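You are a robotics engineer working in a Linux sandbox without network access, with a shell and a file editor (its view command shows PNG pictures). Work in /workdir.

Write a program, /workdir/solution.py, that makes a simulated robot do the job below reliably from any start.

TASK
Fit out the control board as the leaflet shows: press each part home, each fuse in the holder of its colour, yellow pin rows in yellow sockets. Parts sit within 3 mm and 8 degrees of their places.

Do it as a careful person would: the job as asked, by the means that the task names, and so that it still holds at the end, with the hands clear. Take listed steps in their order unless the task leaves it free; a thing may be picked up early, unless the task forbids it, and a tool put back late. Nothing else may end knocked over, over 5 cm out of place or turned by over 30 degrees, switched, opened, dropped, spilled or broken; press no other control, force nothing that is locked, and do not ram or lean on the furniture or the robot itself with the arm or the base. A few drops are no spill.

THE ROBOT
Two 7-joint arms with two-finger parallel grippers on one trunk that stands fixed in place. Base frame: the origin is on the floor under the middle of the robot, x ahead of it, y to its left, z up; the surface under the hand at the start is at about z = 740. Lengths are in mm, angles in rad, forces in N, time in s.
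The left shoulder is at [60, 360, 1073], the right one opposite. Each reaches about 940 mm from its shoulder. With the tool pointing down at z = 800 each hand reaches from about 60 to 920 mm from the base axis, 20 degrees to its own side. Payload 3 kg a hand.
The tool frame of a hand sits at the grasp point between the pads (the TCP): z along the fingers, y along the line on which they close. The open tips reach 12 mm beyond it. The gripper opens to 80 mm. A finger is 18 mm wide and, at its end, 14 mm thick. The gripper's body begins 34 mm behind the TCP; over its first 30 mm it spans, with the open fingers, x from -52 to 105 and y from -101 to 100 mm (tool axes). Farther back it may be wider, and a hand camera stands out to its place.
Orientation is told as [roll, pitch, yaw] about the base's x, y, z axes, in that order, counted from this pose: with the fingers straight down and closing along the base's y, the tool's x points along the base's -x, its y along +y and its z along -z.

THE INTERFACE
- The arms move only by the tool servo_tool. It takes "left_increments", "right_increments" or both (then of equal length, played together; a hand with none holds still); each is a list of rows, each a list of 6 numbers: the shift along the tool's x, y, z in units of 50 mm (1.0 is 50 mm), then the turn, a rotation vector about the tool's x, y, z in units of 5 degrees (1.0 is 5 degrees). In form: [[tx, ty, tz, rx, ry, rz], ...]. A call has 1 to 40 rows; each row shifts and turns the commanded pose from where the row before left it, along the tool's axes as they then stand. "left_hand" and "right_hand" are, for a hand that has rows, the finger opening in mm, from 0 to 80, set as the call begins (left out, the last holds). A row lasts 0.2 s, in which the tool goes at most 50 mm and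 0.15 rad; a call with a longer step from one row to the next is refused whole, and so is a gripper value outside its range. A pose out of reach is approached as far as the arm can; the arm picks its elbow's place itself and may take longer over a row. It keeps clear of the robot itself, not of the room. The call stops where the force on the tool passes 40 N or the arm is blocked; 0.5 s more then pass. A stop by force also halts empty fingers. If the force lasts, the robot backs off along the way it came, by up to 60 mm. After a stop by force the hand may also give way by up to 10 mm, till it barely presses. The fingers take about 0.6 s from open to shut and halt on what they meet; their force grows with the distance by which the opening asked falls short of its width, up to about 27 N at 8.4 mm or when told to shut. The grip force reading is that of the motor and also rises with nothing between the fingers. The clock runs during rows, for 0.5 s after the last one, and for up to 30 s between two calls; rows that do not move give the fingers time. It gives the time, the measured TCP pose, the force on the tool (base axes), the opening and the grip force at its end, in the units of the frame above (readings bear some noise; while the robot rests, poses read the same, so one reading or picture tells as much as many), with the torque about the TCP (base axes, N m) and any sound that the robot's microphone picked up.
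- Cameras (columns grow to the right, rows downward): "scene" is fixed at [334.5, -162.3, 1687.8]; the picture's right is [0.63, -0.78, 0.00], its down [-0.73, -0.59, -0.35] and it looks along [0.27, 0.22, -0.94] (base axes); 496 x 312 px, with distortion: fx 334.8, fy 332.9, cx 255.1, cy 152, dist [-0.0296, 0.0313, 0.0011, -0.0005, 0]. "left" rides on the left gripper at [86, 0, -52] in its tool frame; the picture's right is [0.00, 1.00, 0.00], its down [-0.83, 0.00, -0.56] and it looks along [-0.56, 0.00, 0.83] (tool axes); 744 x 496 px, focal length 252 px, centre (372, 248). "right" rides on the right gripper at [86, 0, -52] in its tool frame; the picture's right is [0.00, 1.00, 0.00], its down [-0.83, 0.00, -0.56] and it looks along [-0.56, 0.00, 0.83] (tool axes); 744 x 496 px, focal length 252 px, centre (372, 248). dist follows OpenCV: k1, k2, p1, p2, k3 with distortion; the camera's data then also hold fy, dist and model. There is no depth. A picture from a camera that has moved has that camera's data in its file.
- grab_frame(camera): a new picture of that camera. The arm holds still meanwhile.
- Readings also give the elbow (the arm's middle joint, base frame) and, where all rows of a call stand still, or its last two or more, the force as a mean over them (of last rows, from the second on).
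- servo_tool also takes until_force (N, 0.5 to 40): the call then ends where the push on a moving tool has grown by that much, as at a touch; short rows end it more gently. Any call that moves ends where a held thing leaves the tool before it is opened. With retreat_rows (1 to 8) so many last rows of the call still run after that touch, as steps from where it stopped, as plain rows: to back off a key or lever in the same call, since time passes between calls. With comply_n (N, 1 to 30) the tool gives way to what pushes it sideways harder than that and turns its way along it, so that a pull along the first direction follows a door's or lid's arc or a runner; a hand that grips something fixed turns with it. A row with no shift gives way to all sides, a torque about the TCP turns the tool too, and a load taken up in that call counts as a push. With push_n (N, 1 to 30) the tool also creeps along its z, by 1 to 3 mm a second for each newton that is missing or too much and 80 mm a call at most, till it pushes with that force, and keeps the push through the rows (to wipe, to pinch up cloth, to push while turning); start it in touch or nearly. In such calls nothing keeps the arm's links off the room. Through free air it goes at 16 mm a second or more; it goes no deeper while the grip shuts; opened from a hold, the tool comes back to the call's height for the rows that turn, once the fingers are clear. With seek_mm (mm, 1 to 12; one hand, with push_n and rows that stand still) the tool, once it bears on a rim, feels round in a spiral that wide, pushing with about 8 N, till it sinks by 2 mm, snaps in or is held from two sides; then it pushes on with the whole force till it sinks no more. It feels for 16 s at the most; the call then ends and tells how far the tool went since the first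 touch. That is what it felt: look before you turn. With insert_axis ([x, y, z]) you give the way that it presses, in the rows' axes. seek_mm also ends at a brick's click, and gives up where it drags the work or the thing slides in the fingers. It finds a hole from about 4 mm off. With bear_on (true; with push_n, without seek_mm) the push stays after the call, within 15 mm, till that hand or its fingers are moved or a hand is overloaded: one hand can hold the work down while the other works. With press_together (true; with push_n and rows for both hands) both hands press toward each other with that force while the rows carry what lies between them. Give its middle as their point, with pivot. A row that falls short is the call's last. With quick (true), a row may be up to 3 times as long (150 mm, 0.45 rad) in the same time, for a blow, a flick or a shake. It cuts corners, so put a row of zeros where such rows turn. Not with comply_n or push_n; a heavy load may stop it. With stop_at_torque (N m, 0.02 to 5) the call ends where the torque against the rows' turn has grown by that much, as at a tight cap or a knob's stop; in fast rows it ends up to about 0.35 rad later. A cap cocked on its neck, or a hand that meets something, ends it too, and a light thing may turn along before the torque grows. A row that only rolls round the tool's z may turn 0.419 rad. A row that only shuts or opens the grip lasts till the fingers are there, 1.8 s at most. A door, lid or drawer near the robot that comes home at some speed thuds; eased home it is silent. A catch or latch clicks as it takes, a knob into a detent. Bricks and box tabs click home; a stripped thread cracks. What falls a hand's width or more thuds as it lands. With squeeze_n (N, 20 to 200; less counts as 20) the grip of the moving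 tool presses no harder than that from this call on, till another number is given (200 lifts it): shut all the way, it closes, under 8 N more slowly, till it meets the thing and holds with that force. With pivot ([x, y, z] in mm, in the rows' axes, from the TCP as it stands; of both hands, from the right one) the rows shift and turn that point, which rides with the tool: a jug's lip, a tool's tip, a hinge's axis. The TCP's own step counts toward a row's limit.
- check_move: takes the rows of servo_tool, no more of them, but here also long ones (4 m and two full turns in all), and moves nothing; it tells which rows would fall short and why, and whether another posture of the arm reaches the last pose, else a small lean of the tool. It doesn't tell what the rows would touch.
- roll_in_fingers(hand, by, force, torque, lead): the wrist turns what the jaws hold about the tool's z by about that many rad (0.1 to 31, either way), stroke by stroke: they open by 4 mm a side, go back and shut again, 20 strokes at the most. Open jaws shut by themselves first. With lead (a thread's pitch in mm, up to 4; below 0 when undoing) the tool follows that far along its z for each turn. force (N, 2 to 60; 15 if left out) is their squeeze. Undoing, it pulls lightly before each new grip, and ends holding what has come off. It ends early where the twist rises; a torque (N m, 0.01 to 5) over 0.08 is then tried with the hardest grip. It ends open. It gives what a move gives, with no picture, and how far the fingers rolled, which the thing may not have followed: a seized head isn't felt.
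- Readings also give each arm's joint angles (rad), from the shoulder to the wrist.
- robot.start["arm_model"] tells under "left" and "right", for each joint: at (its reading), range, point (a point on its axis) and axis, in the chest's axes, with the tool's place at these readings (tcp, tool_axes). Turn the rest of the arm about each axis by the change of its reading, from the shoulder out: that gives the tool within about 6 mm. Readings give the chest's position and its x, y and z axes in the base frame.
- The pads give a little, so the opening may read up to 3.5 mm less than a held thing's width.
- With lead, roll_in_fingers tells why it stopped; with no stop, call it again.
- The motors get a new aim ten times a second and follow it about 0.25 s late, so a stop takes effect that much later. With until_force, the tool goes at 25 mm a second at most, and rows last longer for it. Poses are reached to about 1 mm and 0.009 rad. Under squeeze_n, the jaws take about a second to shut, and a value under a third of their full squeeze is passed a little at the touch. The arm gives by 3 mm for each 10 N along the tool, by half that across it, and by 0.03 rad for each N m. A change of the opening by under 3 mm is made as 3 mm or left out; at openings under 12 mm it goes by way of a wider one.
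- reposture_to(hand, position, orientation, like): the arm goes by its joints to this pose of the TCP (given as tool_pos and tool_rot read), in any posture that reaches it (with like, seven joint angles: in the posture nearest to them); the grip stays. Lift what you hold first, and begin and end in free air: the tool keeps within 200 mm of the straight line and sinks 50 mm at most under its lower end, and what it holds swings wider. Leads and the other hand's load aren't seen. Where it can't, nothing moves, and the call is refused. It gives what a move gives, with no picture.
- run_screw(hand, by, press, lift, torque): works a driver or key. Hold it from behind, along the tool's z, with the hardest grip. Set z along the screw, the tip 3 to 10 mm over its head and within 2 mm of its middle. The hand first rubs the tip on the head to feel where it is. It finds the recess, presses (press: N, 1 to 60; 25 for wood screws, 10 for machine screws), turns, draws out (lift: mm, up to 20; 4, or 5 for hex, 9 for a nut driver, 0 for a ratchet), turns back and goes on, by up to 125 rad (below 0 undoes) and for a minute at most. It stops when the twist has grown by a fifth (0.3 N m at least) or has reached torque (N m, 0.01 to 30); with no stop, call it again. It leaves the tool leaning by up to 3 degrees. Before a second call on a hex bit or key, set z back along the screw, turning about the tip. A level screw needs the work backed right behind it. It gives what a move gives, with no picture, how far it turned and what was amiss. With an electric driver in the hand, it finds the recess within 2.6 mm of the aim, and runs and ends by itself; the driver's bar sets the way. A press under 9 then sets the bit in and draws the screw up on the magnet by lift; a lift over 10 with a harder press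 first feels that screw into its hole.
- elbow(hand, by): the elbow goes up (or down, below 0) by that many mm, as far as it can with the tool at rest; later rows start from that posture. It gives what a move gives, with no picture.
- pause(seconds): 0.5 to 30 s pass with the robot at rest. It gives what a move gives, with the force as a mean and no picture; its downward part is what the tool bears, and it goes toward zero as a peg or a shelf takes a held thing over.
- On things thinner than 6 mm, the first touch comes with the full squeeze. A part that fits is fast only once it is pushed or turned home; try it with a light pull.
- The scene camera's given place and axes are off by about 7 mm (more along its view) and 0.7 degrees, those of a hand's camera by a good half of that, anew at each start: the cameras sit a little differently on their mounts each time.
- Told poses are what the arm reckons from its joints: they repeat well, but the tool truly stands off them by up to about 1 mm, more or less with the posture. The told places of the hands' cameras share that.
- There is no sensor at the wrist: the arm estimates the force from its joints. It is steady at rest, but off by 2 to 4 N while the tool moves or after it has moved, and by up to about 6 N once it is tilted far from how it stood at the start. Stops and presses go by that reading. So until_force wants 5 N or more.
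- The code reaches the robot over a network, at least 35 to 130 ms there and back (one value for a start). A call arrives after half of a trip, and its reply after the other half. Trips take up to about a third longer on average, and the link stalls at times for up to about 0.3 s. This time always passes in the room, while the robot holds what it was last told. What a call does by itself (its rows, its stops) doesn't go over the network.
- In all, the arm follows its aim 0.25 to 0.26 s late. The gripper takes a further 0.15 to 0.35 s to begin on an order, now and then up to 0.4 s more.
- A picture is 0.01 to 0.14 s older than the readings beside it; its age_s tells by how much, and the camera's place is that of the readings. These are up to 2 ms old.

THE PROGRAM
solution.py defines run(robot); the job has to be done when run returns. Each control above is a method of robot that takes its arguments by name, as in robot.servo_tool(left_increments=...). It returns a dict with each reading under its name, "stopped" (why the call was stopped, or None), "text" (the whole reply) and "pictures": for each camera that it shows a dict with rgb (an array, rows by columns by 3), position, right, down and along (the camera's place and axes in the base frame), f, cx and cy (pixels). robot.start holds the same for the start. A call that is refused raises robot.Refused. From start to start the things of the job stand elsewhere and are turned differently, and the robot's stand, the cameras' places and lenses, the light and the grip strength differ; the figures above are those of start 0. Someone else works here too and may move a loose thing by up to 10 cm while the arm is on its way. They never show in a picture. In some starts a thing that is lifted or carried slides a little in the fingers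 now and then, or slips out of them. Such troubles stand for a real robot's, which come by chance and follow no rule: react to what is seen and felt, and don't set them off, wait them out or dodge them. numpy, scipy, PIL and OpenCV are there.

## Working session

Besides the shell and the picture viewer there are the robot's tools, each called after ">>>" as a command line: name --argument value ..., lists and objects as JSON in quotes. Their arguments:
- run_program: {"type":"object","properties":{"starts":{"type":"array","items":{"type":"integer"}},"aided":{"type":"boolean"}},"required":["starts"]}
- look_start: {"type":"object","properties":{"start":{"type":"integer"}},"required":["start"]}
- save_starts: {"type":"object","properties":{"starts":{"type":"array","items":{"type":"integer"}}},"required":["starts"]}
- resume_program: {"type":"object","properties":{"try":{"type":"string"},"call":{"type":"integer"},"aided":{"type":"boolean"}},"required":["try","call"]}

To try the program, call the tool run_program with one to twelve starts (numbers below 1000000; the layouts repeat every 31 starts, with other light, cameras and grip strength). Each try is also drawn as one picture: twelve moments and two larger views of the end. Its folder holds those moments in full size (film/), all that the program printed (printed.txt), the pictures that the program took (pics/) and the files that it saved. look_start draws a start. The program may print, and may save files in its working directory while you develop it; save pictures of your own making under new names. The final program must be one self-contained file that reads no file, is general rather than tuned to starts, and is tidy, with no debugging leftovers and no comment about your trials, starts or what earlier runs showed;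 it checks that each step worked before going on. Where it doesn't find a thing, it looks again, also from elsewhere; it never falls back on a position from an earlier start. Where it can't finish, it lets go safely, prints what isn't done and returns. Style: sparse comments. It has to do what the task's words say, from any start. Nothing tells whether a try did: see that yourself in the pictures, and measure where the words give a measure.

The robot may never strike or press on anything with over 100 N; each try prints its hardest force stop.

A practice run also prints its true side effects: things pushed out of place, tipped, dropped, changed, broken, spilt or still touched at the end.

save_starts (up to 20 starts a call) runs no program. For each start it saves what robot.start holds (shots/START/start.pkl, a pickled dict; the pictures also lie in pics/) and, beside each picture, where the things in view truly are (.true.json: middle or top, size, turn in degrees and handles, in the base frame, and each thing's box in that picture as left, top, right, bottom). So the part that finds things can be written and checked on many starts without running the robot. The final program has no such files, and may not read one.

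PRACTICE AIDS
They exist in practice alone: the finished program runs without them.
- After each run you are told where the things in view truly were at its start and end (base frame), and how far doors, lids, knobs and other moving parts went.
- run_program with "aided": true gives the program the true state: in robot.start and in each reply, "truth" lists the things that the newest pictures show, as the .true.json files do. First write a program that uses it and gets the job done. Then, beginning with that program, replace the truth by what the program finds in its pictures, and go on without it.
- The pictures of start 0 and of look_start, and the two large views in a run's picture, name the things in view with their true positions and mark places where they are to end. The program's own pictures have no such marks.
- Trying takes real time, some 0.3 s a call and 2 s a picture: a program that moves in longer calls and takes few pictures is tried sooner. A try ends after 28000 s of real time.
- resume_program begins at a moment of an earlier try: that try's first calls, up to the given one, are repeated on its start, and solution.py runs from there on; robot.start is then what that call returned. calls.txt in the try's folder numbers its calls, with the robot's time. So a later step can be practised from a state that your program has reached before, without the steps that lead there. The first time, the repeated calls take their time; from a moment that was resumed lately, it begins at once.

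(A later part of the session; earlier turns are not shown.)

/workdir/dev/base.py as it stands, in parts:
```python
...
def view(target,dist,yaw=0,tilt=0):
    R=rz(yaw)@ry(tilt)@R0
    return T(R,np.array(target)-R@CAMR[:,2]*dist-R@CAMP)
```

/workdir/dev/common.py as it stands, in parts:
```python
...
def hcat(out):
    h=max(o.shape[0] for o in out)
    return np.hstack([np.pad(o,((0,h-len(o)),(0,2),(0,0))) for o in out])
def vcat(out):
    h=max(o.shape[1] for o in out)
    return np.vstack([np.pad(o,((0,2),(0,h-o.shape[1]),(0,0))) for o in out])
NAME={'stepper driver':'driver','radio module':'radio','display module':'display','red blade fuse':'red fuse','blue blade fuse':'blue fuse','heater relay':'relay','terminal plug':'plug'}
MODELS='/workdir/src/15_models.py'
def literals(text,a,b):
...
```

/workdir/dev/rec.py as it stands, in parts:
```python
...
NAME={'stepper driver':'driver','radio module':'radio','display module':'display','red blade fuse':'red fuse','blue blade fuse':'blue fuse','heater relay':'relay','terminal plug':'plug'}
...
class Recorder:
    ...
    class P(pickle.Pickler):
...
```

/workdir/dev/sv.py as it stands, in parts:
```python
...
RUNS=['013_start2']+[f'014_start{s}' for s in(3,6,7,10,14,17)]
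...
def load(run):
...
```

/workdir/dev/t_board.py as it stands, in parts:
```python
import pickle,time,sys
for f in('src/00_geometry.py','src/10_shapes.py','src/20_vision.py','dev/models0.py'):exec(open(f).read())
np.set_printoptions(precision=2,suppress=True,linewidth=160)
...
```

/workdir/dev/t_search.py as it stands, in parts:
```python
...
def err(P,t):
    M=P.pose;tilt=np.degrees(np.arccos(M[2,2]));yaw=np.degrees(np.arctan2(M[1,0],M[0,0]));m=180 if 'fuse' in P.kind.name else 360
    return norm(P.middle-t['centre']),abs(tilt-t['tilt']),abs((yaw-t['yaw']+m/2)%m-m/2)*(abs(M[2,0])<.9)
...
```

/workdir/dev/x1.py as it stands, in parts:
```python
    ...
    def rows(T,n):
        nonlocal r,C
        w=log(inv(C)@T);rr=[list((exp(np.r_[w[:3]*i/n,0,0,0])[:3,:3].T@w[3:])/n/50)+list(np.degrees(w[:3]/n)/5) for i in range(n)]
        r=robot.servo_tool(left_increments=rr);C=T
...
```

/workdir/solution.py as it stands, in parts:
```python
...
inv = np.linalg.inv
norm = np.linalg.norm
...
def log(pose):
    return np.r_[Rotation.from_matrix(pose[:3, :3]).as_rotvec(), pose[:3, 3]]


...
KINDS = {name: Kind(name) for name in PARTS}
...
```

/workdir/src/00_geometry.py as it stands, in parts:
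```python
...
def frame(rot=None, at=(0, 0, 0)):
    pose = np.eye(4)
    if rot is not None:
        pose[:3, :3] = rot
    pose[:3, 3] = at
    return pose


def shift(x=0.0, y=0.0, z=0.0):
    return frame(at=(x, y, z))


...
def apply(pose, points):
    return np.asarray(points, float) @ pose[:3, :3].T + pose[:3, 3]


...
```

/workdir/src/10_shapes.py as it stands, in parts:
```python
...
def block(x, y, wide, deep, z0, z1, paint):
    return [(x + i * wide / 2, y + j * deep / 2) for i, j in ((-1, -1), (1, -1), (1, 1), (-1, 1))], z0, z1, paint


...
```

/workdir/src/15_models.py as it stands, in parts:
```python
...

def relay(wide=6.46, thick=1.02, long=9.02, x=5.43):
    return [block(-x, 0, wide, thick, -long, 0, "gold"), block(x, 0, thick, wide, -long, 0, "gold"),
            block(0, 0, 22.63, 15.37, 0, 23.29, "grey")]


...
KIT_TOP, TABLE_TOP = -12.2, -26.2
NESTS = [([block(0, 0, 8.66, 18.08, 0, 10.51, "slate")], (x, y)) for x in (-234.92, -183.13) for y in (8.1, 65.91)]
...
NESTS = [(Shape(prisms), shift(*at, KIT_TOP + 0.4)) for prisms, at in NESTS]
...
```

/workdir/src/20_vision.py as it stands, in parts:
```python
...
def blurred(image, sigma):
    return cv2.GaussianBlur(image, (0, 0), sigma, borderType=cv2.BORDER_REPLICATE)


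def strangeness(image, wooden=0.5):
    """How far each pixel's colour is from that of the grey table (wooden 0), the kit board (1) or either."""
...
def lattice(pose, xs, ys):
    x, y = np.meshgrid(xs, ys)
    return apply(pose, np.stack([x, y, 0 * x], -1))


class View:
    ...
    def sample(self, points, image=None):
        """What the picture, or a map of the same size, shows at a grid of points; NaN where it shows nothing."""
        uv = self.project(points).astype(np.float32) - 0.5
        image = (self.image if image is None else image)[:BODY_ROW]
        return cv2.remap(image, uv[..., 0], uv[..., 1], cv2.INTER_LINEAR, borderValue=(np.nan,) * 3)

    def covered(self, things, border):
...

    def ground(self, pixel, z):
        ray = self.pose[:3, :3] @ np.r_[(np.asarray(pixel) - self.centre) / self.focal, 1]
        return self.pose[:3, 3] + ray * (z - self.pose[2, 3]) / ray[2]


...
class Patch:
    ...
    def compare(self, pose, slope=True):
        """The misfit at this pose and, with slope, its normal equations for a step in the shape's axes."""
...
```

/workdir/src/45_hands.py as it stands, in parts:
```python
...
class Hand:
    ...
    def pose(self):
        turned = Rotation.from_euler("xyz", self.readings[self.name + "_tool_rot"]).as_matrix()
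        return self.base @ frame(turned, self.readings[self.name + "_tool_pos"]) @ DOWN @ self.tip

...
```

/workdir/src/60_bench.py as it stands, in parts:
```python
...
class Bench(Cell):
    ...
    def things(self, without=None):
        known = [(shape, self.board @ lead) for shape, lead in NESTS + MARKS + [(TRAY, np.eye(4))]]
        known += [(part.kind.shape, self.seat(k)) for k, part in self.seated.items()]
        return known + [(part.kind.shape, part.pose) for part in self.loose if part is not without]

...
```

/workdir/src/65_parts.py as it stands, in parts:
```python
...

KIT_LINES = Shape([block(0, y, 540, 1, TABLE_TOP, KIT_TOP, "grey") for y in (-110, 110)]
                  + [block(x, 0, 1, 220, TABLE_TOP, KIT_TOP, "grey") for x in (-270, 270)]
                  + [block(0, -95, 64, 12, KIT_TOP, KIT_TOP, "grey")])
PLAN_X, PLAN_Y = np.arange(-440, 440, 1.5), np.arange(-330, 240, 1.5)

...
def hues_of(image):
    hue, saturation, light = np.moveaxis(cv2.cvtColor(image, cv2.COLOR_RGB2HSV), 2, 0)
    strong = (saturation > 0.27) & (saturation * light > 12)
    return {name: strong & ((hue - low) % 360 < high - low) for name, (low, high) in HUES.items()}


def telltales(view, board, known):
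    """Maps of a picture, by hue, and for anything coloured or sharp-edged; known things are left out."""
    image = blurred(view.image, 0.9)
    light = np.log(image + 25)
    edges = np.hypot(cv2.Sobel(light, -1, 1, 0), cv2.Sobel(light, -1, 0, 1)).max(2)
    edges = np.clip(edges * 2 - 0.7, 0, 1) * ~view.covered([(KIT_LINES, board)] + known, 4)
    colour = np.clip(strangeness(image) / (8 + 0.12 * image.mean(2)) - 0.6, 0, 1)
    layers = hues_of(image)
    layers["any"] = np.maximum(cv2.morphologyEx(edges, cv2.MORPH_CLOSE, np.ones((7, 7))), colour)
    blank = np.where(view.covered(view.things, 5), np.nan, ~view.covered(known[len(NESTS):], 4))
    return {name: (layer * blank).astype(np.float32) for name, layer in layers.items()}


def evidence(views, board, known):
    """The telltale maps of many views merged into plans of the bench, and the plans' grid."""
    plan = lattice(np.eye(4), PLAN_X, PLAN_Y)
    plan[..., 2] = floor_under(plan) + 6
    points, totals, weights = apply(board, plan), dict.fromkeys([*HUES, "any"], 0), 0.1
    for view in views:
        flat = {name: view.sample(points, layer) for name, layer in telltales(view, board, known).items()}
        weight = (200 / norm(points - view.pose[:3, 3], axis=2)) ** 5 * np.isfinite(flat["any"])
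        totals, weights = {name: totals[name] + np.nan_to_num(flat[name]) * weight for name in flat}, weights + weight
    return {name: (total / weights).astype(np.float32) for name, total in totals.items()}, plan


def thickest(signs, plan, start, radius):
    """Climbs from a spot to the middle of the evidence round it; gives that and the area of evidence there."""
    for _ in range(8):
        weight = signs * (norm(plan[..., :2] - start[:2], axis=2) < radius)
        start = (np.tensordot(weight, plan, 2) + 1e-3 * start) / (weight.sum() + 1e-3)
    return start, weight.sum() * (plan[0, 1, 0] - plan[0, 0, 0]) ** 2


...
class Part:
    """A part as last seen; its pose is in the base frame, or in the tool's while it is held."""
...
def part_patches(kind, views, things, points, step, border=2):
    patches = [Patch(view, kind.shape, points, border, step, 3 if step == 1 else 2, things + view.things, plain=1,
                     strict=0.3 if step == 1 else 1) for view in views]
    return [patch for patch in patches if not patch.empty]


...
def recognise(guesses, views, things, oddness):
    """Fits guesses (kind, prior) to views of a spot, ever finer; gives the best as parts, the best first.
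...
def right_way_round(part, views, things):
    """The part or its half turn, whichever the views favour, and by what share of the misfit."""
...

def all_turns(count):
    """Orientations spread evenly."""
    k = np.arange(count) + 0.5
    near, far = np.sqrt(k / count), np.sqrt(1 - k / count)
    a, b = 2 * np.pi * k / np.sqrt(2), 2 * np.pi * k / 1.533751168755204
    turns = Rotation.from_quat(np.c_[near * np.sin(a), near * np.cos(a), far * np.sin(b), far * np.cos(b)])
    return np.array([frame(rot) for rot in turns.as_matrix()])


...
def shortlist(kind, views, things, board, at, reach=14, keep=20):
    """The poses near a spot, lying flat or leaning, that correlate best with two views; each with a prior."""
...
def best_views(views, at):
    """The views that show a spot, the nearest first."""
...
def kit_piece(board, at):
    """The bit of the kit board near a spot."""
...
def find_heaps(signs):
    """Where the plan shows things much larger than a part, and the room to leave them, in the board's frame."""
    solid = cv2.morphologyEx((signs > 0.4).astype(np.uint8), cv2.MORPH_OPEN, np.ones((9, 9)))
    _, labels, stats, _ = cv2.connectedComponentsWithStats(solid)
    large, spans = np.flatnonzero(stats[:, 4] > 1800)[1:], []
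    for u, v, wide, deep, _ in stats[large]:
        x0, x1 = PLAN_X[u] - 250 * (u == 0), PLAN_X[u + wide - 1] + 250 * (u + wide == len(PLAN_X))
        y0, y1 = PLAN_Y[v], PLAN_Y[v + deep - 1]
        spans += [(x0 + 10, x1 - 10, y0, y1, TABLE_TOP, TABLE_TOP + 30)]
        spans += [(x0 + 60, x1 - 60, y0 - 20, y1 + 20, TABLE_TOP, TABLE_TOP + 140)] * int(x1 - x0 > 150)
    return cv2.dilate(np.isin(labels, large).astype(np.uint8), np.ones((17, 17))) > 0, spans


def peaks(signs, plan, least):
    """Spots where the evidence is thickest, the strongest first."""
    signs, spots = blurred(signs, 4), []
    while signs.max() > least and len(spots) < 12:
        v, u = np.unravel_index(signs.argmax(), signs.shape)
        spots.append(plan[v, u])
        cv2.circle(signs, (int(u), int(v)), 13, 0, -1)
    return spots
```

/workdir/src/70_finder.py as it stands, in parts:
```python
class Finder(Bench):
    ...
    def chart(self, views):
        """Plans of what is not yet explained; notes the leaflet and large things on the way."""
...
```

View /workdir/v/a.png

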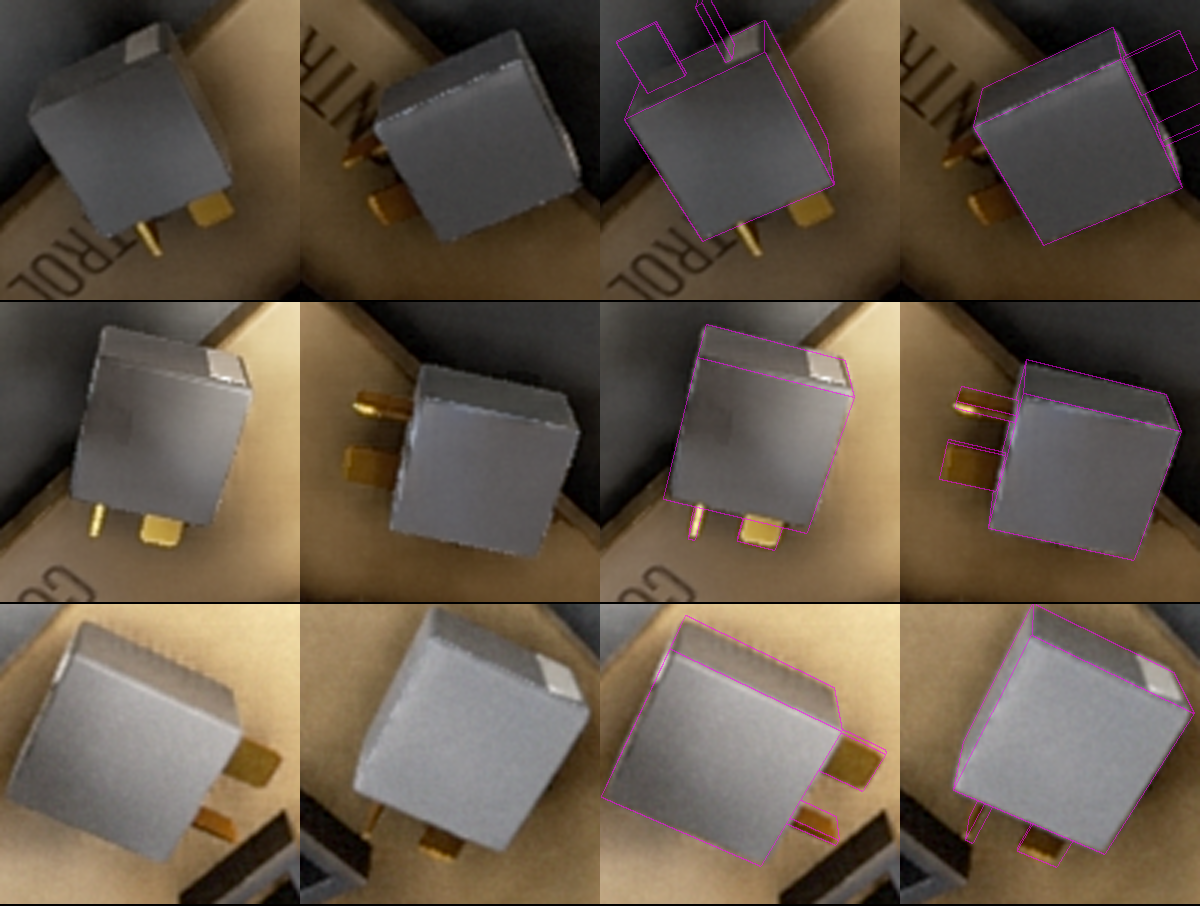

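```bash
cd /workdir; export OMP_NUM_THREADS=1; cat > dev/t_relay.py <<'E'
exec(open('/workdir/dev/t_search.py').read().split('def one')[0])
TR=pickle.load(open('dev/true.pkl','rb'));rows=[]
for i,r in enumerate(RUNS):
    b,vs,cl=load(r);k=KINDS['relay']
    x=[x for x in TR[i] if x[0]=='relay'][0];c=np.array(x[4]['centre'],float);V=[v for v in cl if norm(np.array(v.t['centre'])-c)<5][:2]
    t=[]
    for v in V:
        e=apply(inv(x[1]),v.pose[:3,3]);g=lattice(x[1]@shift(z=23.29),np.arange(-15,15,.2),np.arange(-12,12,.2))
        if e[2]>35:t.append(np.clip(np.nan_to_num(v.sample(g)),0,255).astype('u1')[...,::-1])
    rows+=t
cv2.imwrite('v/a.png',cv2.resize(hcat(rows),None,fx=1.3,fy=1.3))
b,vs,cl=load(RUNS[2]);rows=[]
for i,r in enumerate(RUNS):
    b,vs,cl=load(r);b.loose=[Part(KINDS[x[0]],x[1]) for x in TR[i] if x[0]!='relay'];c=np.array([x for x in TR[i] if x[0]=='relay'][0][4]['centre'],float)
    S,plan=b.chart(vs+cl);sp=peaks(S['any'],plan,.13);B=blurred(S['any'],4)
    print(r,[(round(float(B[np.unravel_index(norm(plan-s,axis=2).argmin(),B.shape)]),2),int(norm((apply(b.board,s)-c)[:2]))) for s in sp])
    im=cv2.cvtColor((S['any']*255).astype('u1'),8)
    for s in sp:cv2.circle(im,(int((s[0]+440)/1.5),int((s[1]+330)/1.5)),12,(0,255,0) if norm((apply(b.board,s)-c)[:2])<20 else (0,0,255))
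    rows.append(im[::-1][20:290])
cv2.imwrite('v/b.png',vcat([hcat(rows[k:k+2]) for k in (0,2,4,6)]))
E
python3 dev/t_relay.py
```

```text
013_start2 [(0.65, 307), (0.62, 327), (0.6, 220), (0.53, 346), (0.51, 288), (0.48, 267), (0.48, 276), (0.48, 328), (0.45, 204), (0.39, 345), (0.36, 346), (0.34, 294)]
014_start3 [(0.64, 193), (0.61, 165), (0.6, 159), (0.59, 130), (0.54, 121), (0.53, 185), (0.52, 204), (0.51, 141), (0.49, 173), (0.47, 160), (0.4, 119), (0.39, 11)]
014_start6 [(0.82, 469), (0.71, 469), (0.69, 467), (0.46, 452), (0.43, 454), (0.43, 474), (0.39, 126), (0.34, 156), (0.33, 145), (0.32, 129), (0.31, 126), (0.29, 451)]
014_start7 [(0.66, 319), (0.62, 371), (0.61, 242), (0.57, 286), (0.57, 263), (0.54, 361), (0.49, 338), (0.47, 11), (0.47, 359), (0.45, 222), (0.44, 381), (0.36, 308)]
014_start10 [(0.7, 367), (0.66, 220), (0.65, 214), (0.63, 362), (0.58, 226), (0.55, 9), (0.5, 231), (0.47, 178), (0.44, 194), (0.42, 206), (0.39, 240), (0.33, 194)]
014_start14 [(0.73, 330), (0.72, 134), (0.63, 153), (0.58, 172), (0.55, 148), (0.55, 190), (0.53, 141), (0.48, 331), (0.48, 119), (0.45, 204), (0.44, 177), (0.41, 186)]
014_start17 [(0.72, 284), (0.64, 214), (0.63, 254), (0.61, 313), (0.59, 234), (0.54, 273), (0.5, 251), (0.48, 257), (0.48, 297), (0.48, 198), (0.47, 304), (0.47, 237)]
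```

View /workdir/v/a.png

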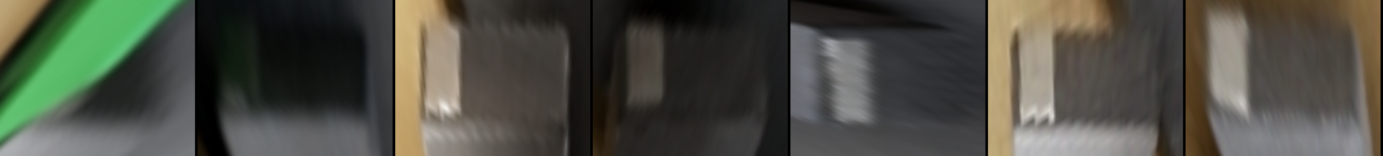

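View /workdir/v/b.png

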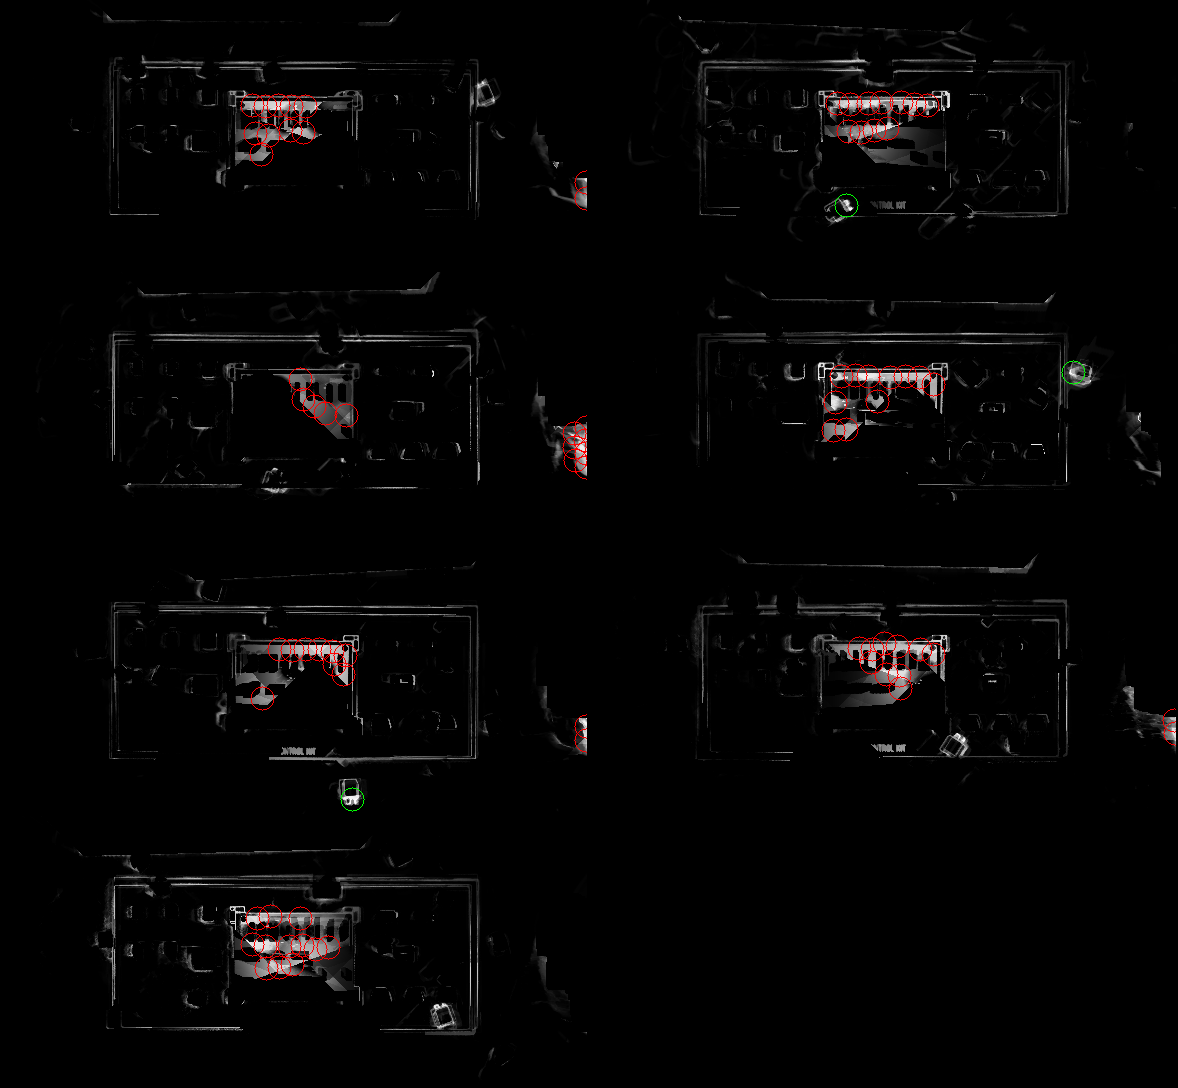

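```bash
cd /workdir; export OMP_NUM_THREADS=1; python3 - <<'E'
import re
p='src/15_models.py';t=open(p).read()
t=t.replace('''block(0, 0, 22.63, 15.37, 0, 23.29, "grey")]''','''block(0, 0, 22.63, 15.37, 0, top, "grey"), block(-8, 0, 5, 14.4, top, top, "white")]''').replace("long=9.02, x=5.43):","long=9.02, x=5.43, top=23.29):")
open(p,'w').write(t)
p='src/20_vision.py';t=open(p).read()
t=t.replace('''    def ground(self, pixel, z):
        ray = self.pose[:3, :3] @ np.r_[(np.asarray(pixel) - self.centre) / self.focal, 1]
        return self.pose[:3, 3] + ray * (z - self.pose[2, 3]) / ray[2]
''','''    def ground(self, plane):
        """For each pixel, where its ray meets the x-y plane of a frame."""
        camera = inv(plane) @ self.pose
        rows, cols = np.indices(self.image.shape[:2], np.float32)
        rays = np.dstack([(np.dstack([cols, rows]) + 0.5 - self.centre) / self.focal, np.ones_like(rows)]) @ camera[:3, :3].T
        return camera[:2, 3] - rays[..., :2] * camera[2, 3] / np.minimum(rays[..., 2:], -1e-3)
''')
open(p,'w').write(t)
p='src/65_parts.py';t=open(p).read()
a=t.index('KIT_LINES');b=t.index('PLAN_X, PLAN_Y')
t=t[:a]+t[b:]
a=t.index('def telltales');b=t.index('def evidence')
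t=t[:a]+'''def telltales(view, board, known):
    """Maps of a picture, by hue, and for anything off-colour or sharp-edged; known things are left out."""
    def over(z, x, y, middle=0):
        return (abs(view.ground(board @ shift(0, middle, z))) < (x, y)).all(2)

    image, tray = blurred(view.image, 0.9), over(0, 98, 74) | over(KIT_TOP, 98, 74)
    wood = over(KIT_TOP, 267, 107)
    lines = (over(KIT_TOP, 273, 113) | over(TABLE_TOP, 273, 113)) & ~wood | over(KIT_TOP, 34, 8, -95)
    plain = ~(view.covered(known, 4) | lines | tray)
    light = np.log(image + 25)
    edges = np.hypot(cv2.Sobel(light, -1, 1, 0), cv2.Sobel(light, -1, 0, 1)).max(2)
    edges = cv2.morphologyEx(np.clip(edges * 2 - 0.7, 0, 1) * plain, cv2.MORPH_CLOSE, np.ones((7, 7)))
    colour = np.clip(strangeness(image, np.where(plain, wood, 0.5)) / (5 + 0.08 * image.mean(2)) - 0.5, 0, 1)
    layers = dict(hues_of(image), any=np.maximum(edges * 0.7, colour))
    blank = np.where(view.covered(view.things, 5), np.nan, ~(view.covered(known[len(NESTS):], 4) | tray))
    return {name: (layer * blank).astype(np.float32) for name, layer in layers.items()}


'''+t[b:]
open(p,'w').write(t)
E
grep -n "\.ground(" src/*.py; sed -i 's/^for i,r in enumerate(RUNS):\n    b,vs,cl=load(r);k=//' dev/t_relay.py; python3 - <<'E'
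t=open('/workdir/dev/t_relay.py').read();a=t.index('for i,r');b=t.index('b,vs,cl=load(RUNS[2])');open('/workdir/dev/t_relay.py','w').write((t[:a]+t[b:]).replace('b.chart(vs+cl)','b.chart(vs+[v for v in cl if NAME[v.t["name"]]!="relay"])'))
E
python3 dev/t_relay.py
```

```text
src/65_parts.py:27:        return (abs(view.ground(board @ shift(0, middle, z))) < (x, y)).all(2)
013_start2 [(0.62, 217), (0.38, 203), (0.18, 13), (0.15, 230), (0.15, 206), (0.14, 15), (0.14, 414)]
014_start3 [(0.62, 6), (0.34, 206), (0.29, 18), (0.25, 204), (0.25, 13), (0.23, 21), (0.19, 189), (0.18, 193), (0.16, 214), (0.14, 270)]
014_start6 [(0.46, 8), (0.25, 15), (0.23, 236), (0.17, 427)]
014_start7 [(0.66, 197), (0.48, 10), (0.39, 183), (0.33, 506), (0.3, 193), (0.26, 212), (0.25, 16), (0.21, 393), (0.21, 518), (0.2, 143), (0.2, 178), (0.18, 417)]
014_start10 [(0.62, 362), (0.4, 12), (0.27, 14), (0.21, 357), (0.2, 20), (0.14, 92), (0.13, 23)]
014_start14 [(0.87, 5), (0.68, 330), (0.51, 14), (0.42, 330), (0.34, 15), (0.21, 20), (0.2, 313), (0.18, 25), (0.15, 272), (0.15, 328), (0.14, 20)]
014_start17 [(0.63, 5), (0.35, 14), (0.22, 16), (0.2, 25), (0.15, 26), (0.13, 389)]
```

View /workdir/v/b.png

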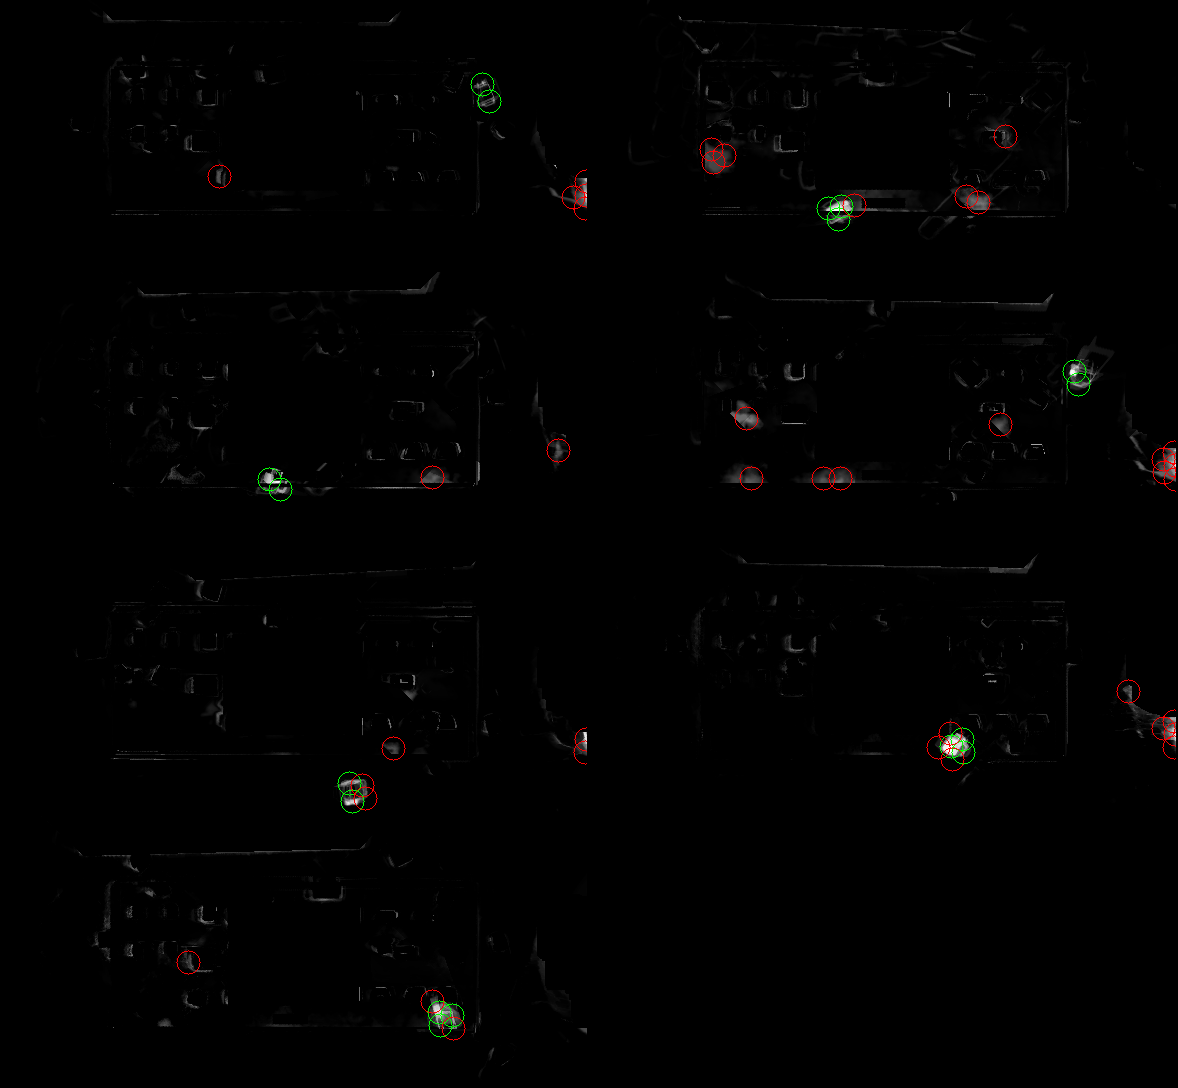

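```bash
cd /workdir; export OMP_NUM_THREADS=1; python3 - <<'E'
p='src/65_parts.py';t=open(p).read()
t=t.replace('''    large, spans = np.flatnonzero(stats[:, 4] > 1800)[1:], []
''','''    cut = (stats[:, 0] == 0) | (stats[:, 0] + stats[:, 2] == len(PLAN_X))
    large, spans = np.flatnonzero(stats[:, 4] > np.where(cut, 80, 1800))[1:], []
''')
t=t.replace('''def all_turns(count):''','''def crispness(part, views, things):
    """By what share the misfit grows, at the least, when the part is drawn 2 mm aside."""
    patches = part_patches(part.kind, views, things, apply(part.pose, part.kind.shape.verts), 1, 8)
    here, *aside = (sum(patch.compare(shift(*move) @ part.pose, False)[0] for patch in patches)
                    for move in ((0, 0), (2, 0), (-2, 0), (0, 2), (0, -2)))
    return min(aside) / max(here, 1) - 1


def all_turns(count):''')
t=t.replace("cv2.circle(signs, (int(u), int(v)), 13, 0, -1)","cv2.circle(signs, (int(u), int(v)), radius, 0, -1)").replace("def peaks(signs, plan, least):","def peaks(signs, plan, least, radius=13):")
open(p,'w').write(t)
E
cat > dev/t_relay2.py <<'E'
exec(open('/workdir/dev/t_search.py').read().split('def one')[0])
TR=pickle.load(open('dev/true.pkl','rb'))
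def one(r):
    i=RUNS.index(r);k=KINDS['relay']
    b,vs,cl=load(r);b.loose=[Part(KINDS[x[0]],x[1]) for x in TR[i] if x[0]!='relay'];t=[x for x in TR[i] if x[0]=='relay'][0][4];c=np.array(t['centre'],float)
    oth=[v for v in cl if NAME[v.t["name"]]!="relay"];S,plan=b.chart(vs+oth);s=r
    for sp in peaks(S['any'],plan,.13,22)[:5]:
        at=apply(b.board,thickest(S['any'],plan,sp,20)[0]);d=norm((at-c)[:2])
        for V in [best_views(vs+oth,at)]+([best_views([v for v in cl if NAME[v.t["name"]]=="relay"][:2],at)+best_views(vs,at)] if d<25 else []):
            if len(V)<2:continue
            th=b.things();G=shortlist(k,V,th,b.board,at);th+=kit_piece(b.board,at);P=right_way_round(recognise(G,V,th,b.oddness)[0],V,th)[0]
            s+=f"\n  d {d:.0f} gain {P.gain:.2f} crisp {crispness(P,V[:2],th):.2f} {np.round(err(P,t)) if d<25 else ''}"
    s+='\n  '+' '.join('%s %.2f'%(P.kind.name[:3],crispness(P,[v for v in cl if norm(np.array(v.t['centre'])-P.middle)<5][:2],b.things(P)+kit_piece(b.board,P.middle))) for P in b.loose)
    print(s,flush=True)
with Pool(2) as p:p.map(one,RUNS,1)
E
time python3 dev/t_relay2.py
```

```text
013_start2
  d 212 gain 0.10 crisp -0.03 
  d 10 gain 0.32 crisp 0.93 [1. 0. 1.]
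  d 10 gain 0.35 crisp 0.57 [1. 0. 1.]
  d 414 gain 0.24 crisp -0.01 
  dri 0.79 dri 0.55 dri 0.70 dri 0.61 rad 0.36 dis 1.21 red 1.06 blu 1.18 plu 0.60 plu 0.83 plu 0.89
014_start3
  d 3 gain 0.42 crisp 0.61 [0. 0. 0.]
  d 3 gain 0.32 crisp 0.47 [0. 1. 1.]
  d 206 gain -0.09 crisp -0.01 
  d 202 gain -0.05 crisp -0.03 
  d 268 gain -0.15 crisp -0.03 
  dri 0.65 dri 0.03 dri 0.66 dri 0.21 rad 0.18 dis 0.41 red 0.60 blu 0.40 plu 0.86 plu 0.73 plu 1.11
014_start6
  d 4 gain 0.52 crisp 0.55 [1. 0. 0.]
  d 4 gain 0.44 crisp 0.45 [1. 0. 0.]
  d 237 gain -0.39 crisp -0.01 
  d 427 gain 0.23 crisp -0.05 
  d 3 gain 0.53 crisp 0.55 [1. 0. 0.]
  d 3 gain 0.44 crisp 0.47 [1. 1. 0.]
  dri 0.37 dri 0.87 dri 0.55 dri 0.76 rad 0.30 dis 0.59 red 0.79 blu 1.39 plu 1.01 plu 0.71 plu 1.08
014_start7
  d 7 gain 0.33 crisp -0.04 [0. 0. 0.]
  d 7 gain 0.17 crisp 0.41 [0. 0. 0.]
  d 508 gain -0.32 crisp -0.12 
  d 394 gain -0.15 crisp -0.02 
  d 524 gain -0.48 crisp -0.01 
  d 142 gain -0.21 crisp -0.06 
  dri 0.51 dri 1.25 dri 0.47 dri 1.30 rad 0.31 dis 0.10 red 0.56 blu 0.65 plu 1.19 plu 1.11 plu 1.47
014_start10
  d 9 gain 0.32 crisp 0.37 [2. 1. 1.]
  d 9 gain 0.40 crisp 0.28 [1. 0. 1.]
  d 10 gain 0.09 crisp 0.41 [1. 0. 1.]
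  d 10 gain 0.39 crisp 0.27 [1. 0. 1.]
  d 92 gain -0.42 crisp 0.01 
  dri 0.64 dri 0.09 dri 0.47 dri 0.65 rad 0.10 dis 1.02 red 1.35 blu 0.96 plu 0.81 plu 0.63 plu 0.36
014_start14
  d 1 gain 0.51 crisp 0.11 [2. 1. 0.]
  d 1 gain 0.73 crisp 1.11 [1. 0. 0.]
  d 324 gain 0.26 crisp -0.01 
  d 272 gain 0.25 crisp -0.03 
  d 324 gain 0.26 crisp -0.00 
  dri 0.61 dri 0.24 dri 0.61 dri 0.44 rad 0.39 dis 0.96 red 0.79 blu 1.08 plu 0.65 plu 0.58 plu 0.78
014_start17
  d 3 gain 0.50 crisp 0.15 [  9.   0. 179.]
  d 3 gain 0.56 crisp 0.53 [0. 1. 1.]
  d 2 gain 0.50 crisp 0.16 [  9.   0. 179.]
  d 2 gain 0.57 crisp 0.54 [0. 1. 0.]
  d 389 gain 0.05 crisp -0.01 
  dri 0.45 dri 0.52 dri 0.63 dri 0.75 rad 0.16 dis 0.53 red 0.61 blu 1.28 plu 1.80 plu 0.31 plu 2.12
real	1m30.995s
user	2m29.420s
sys	0m11.143s
```

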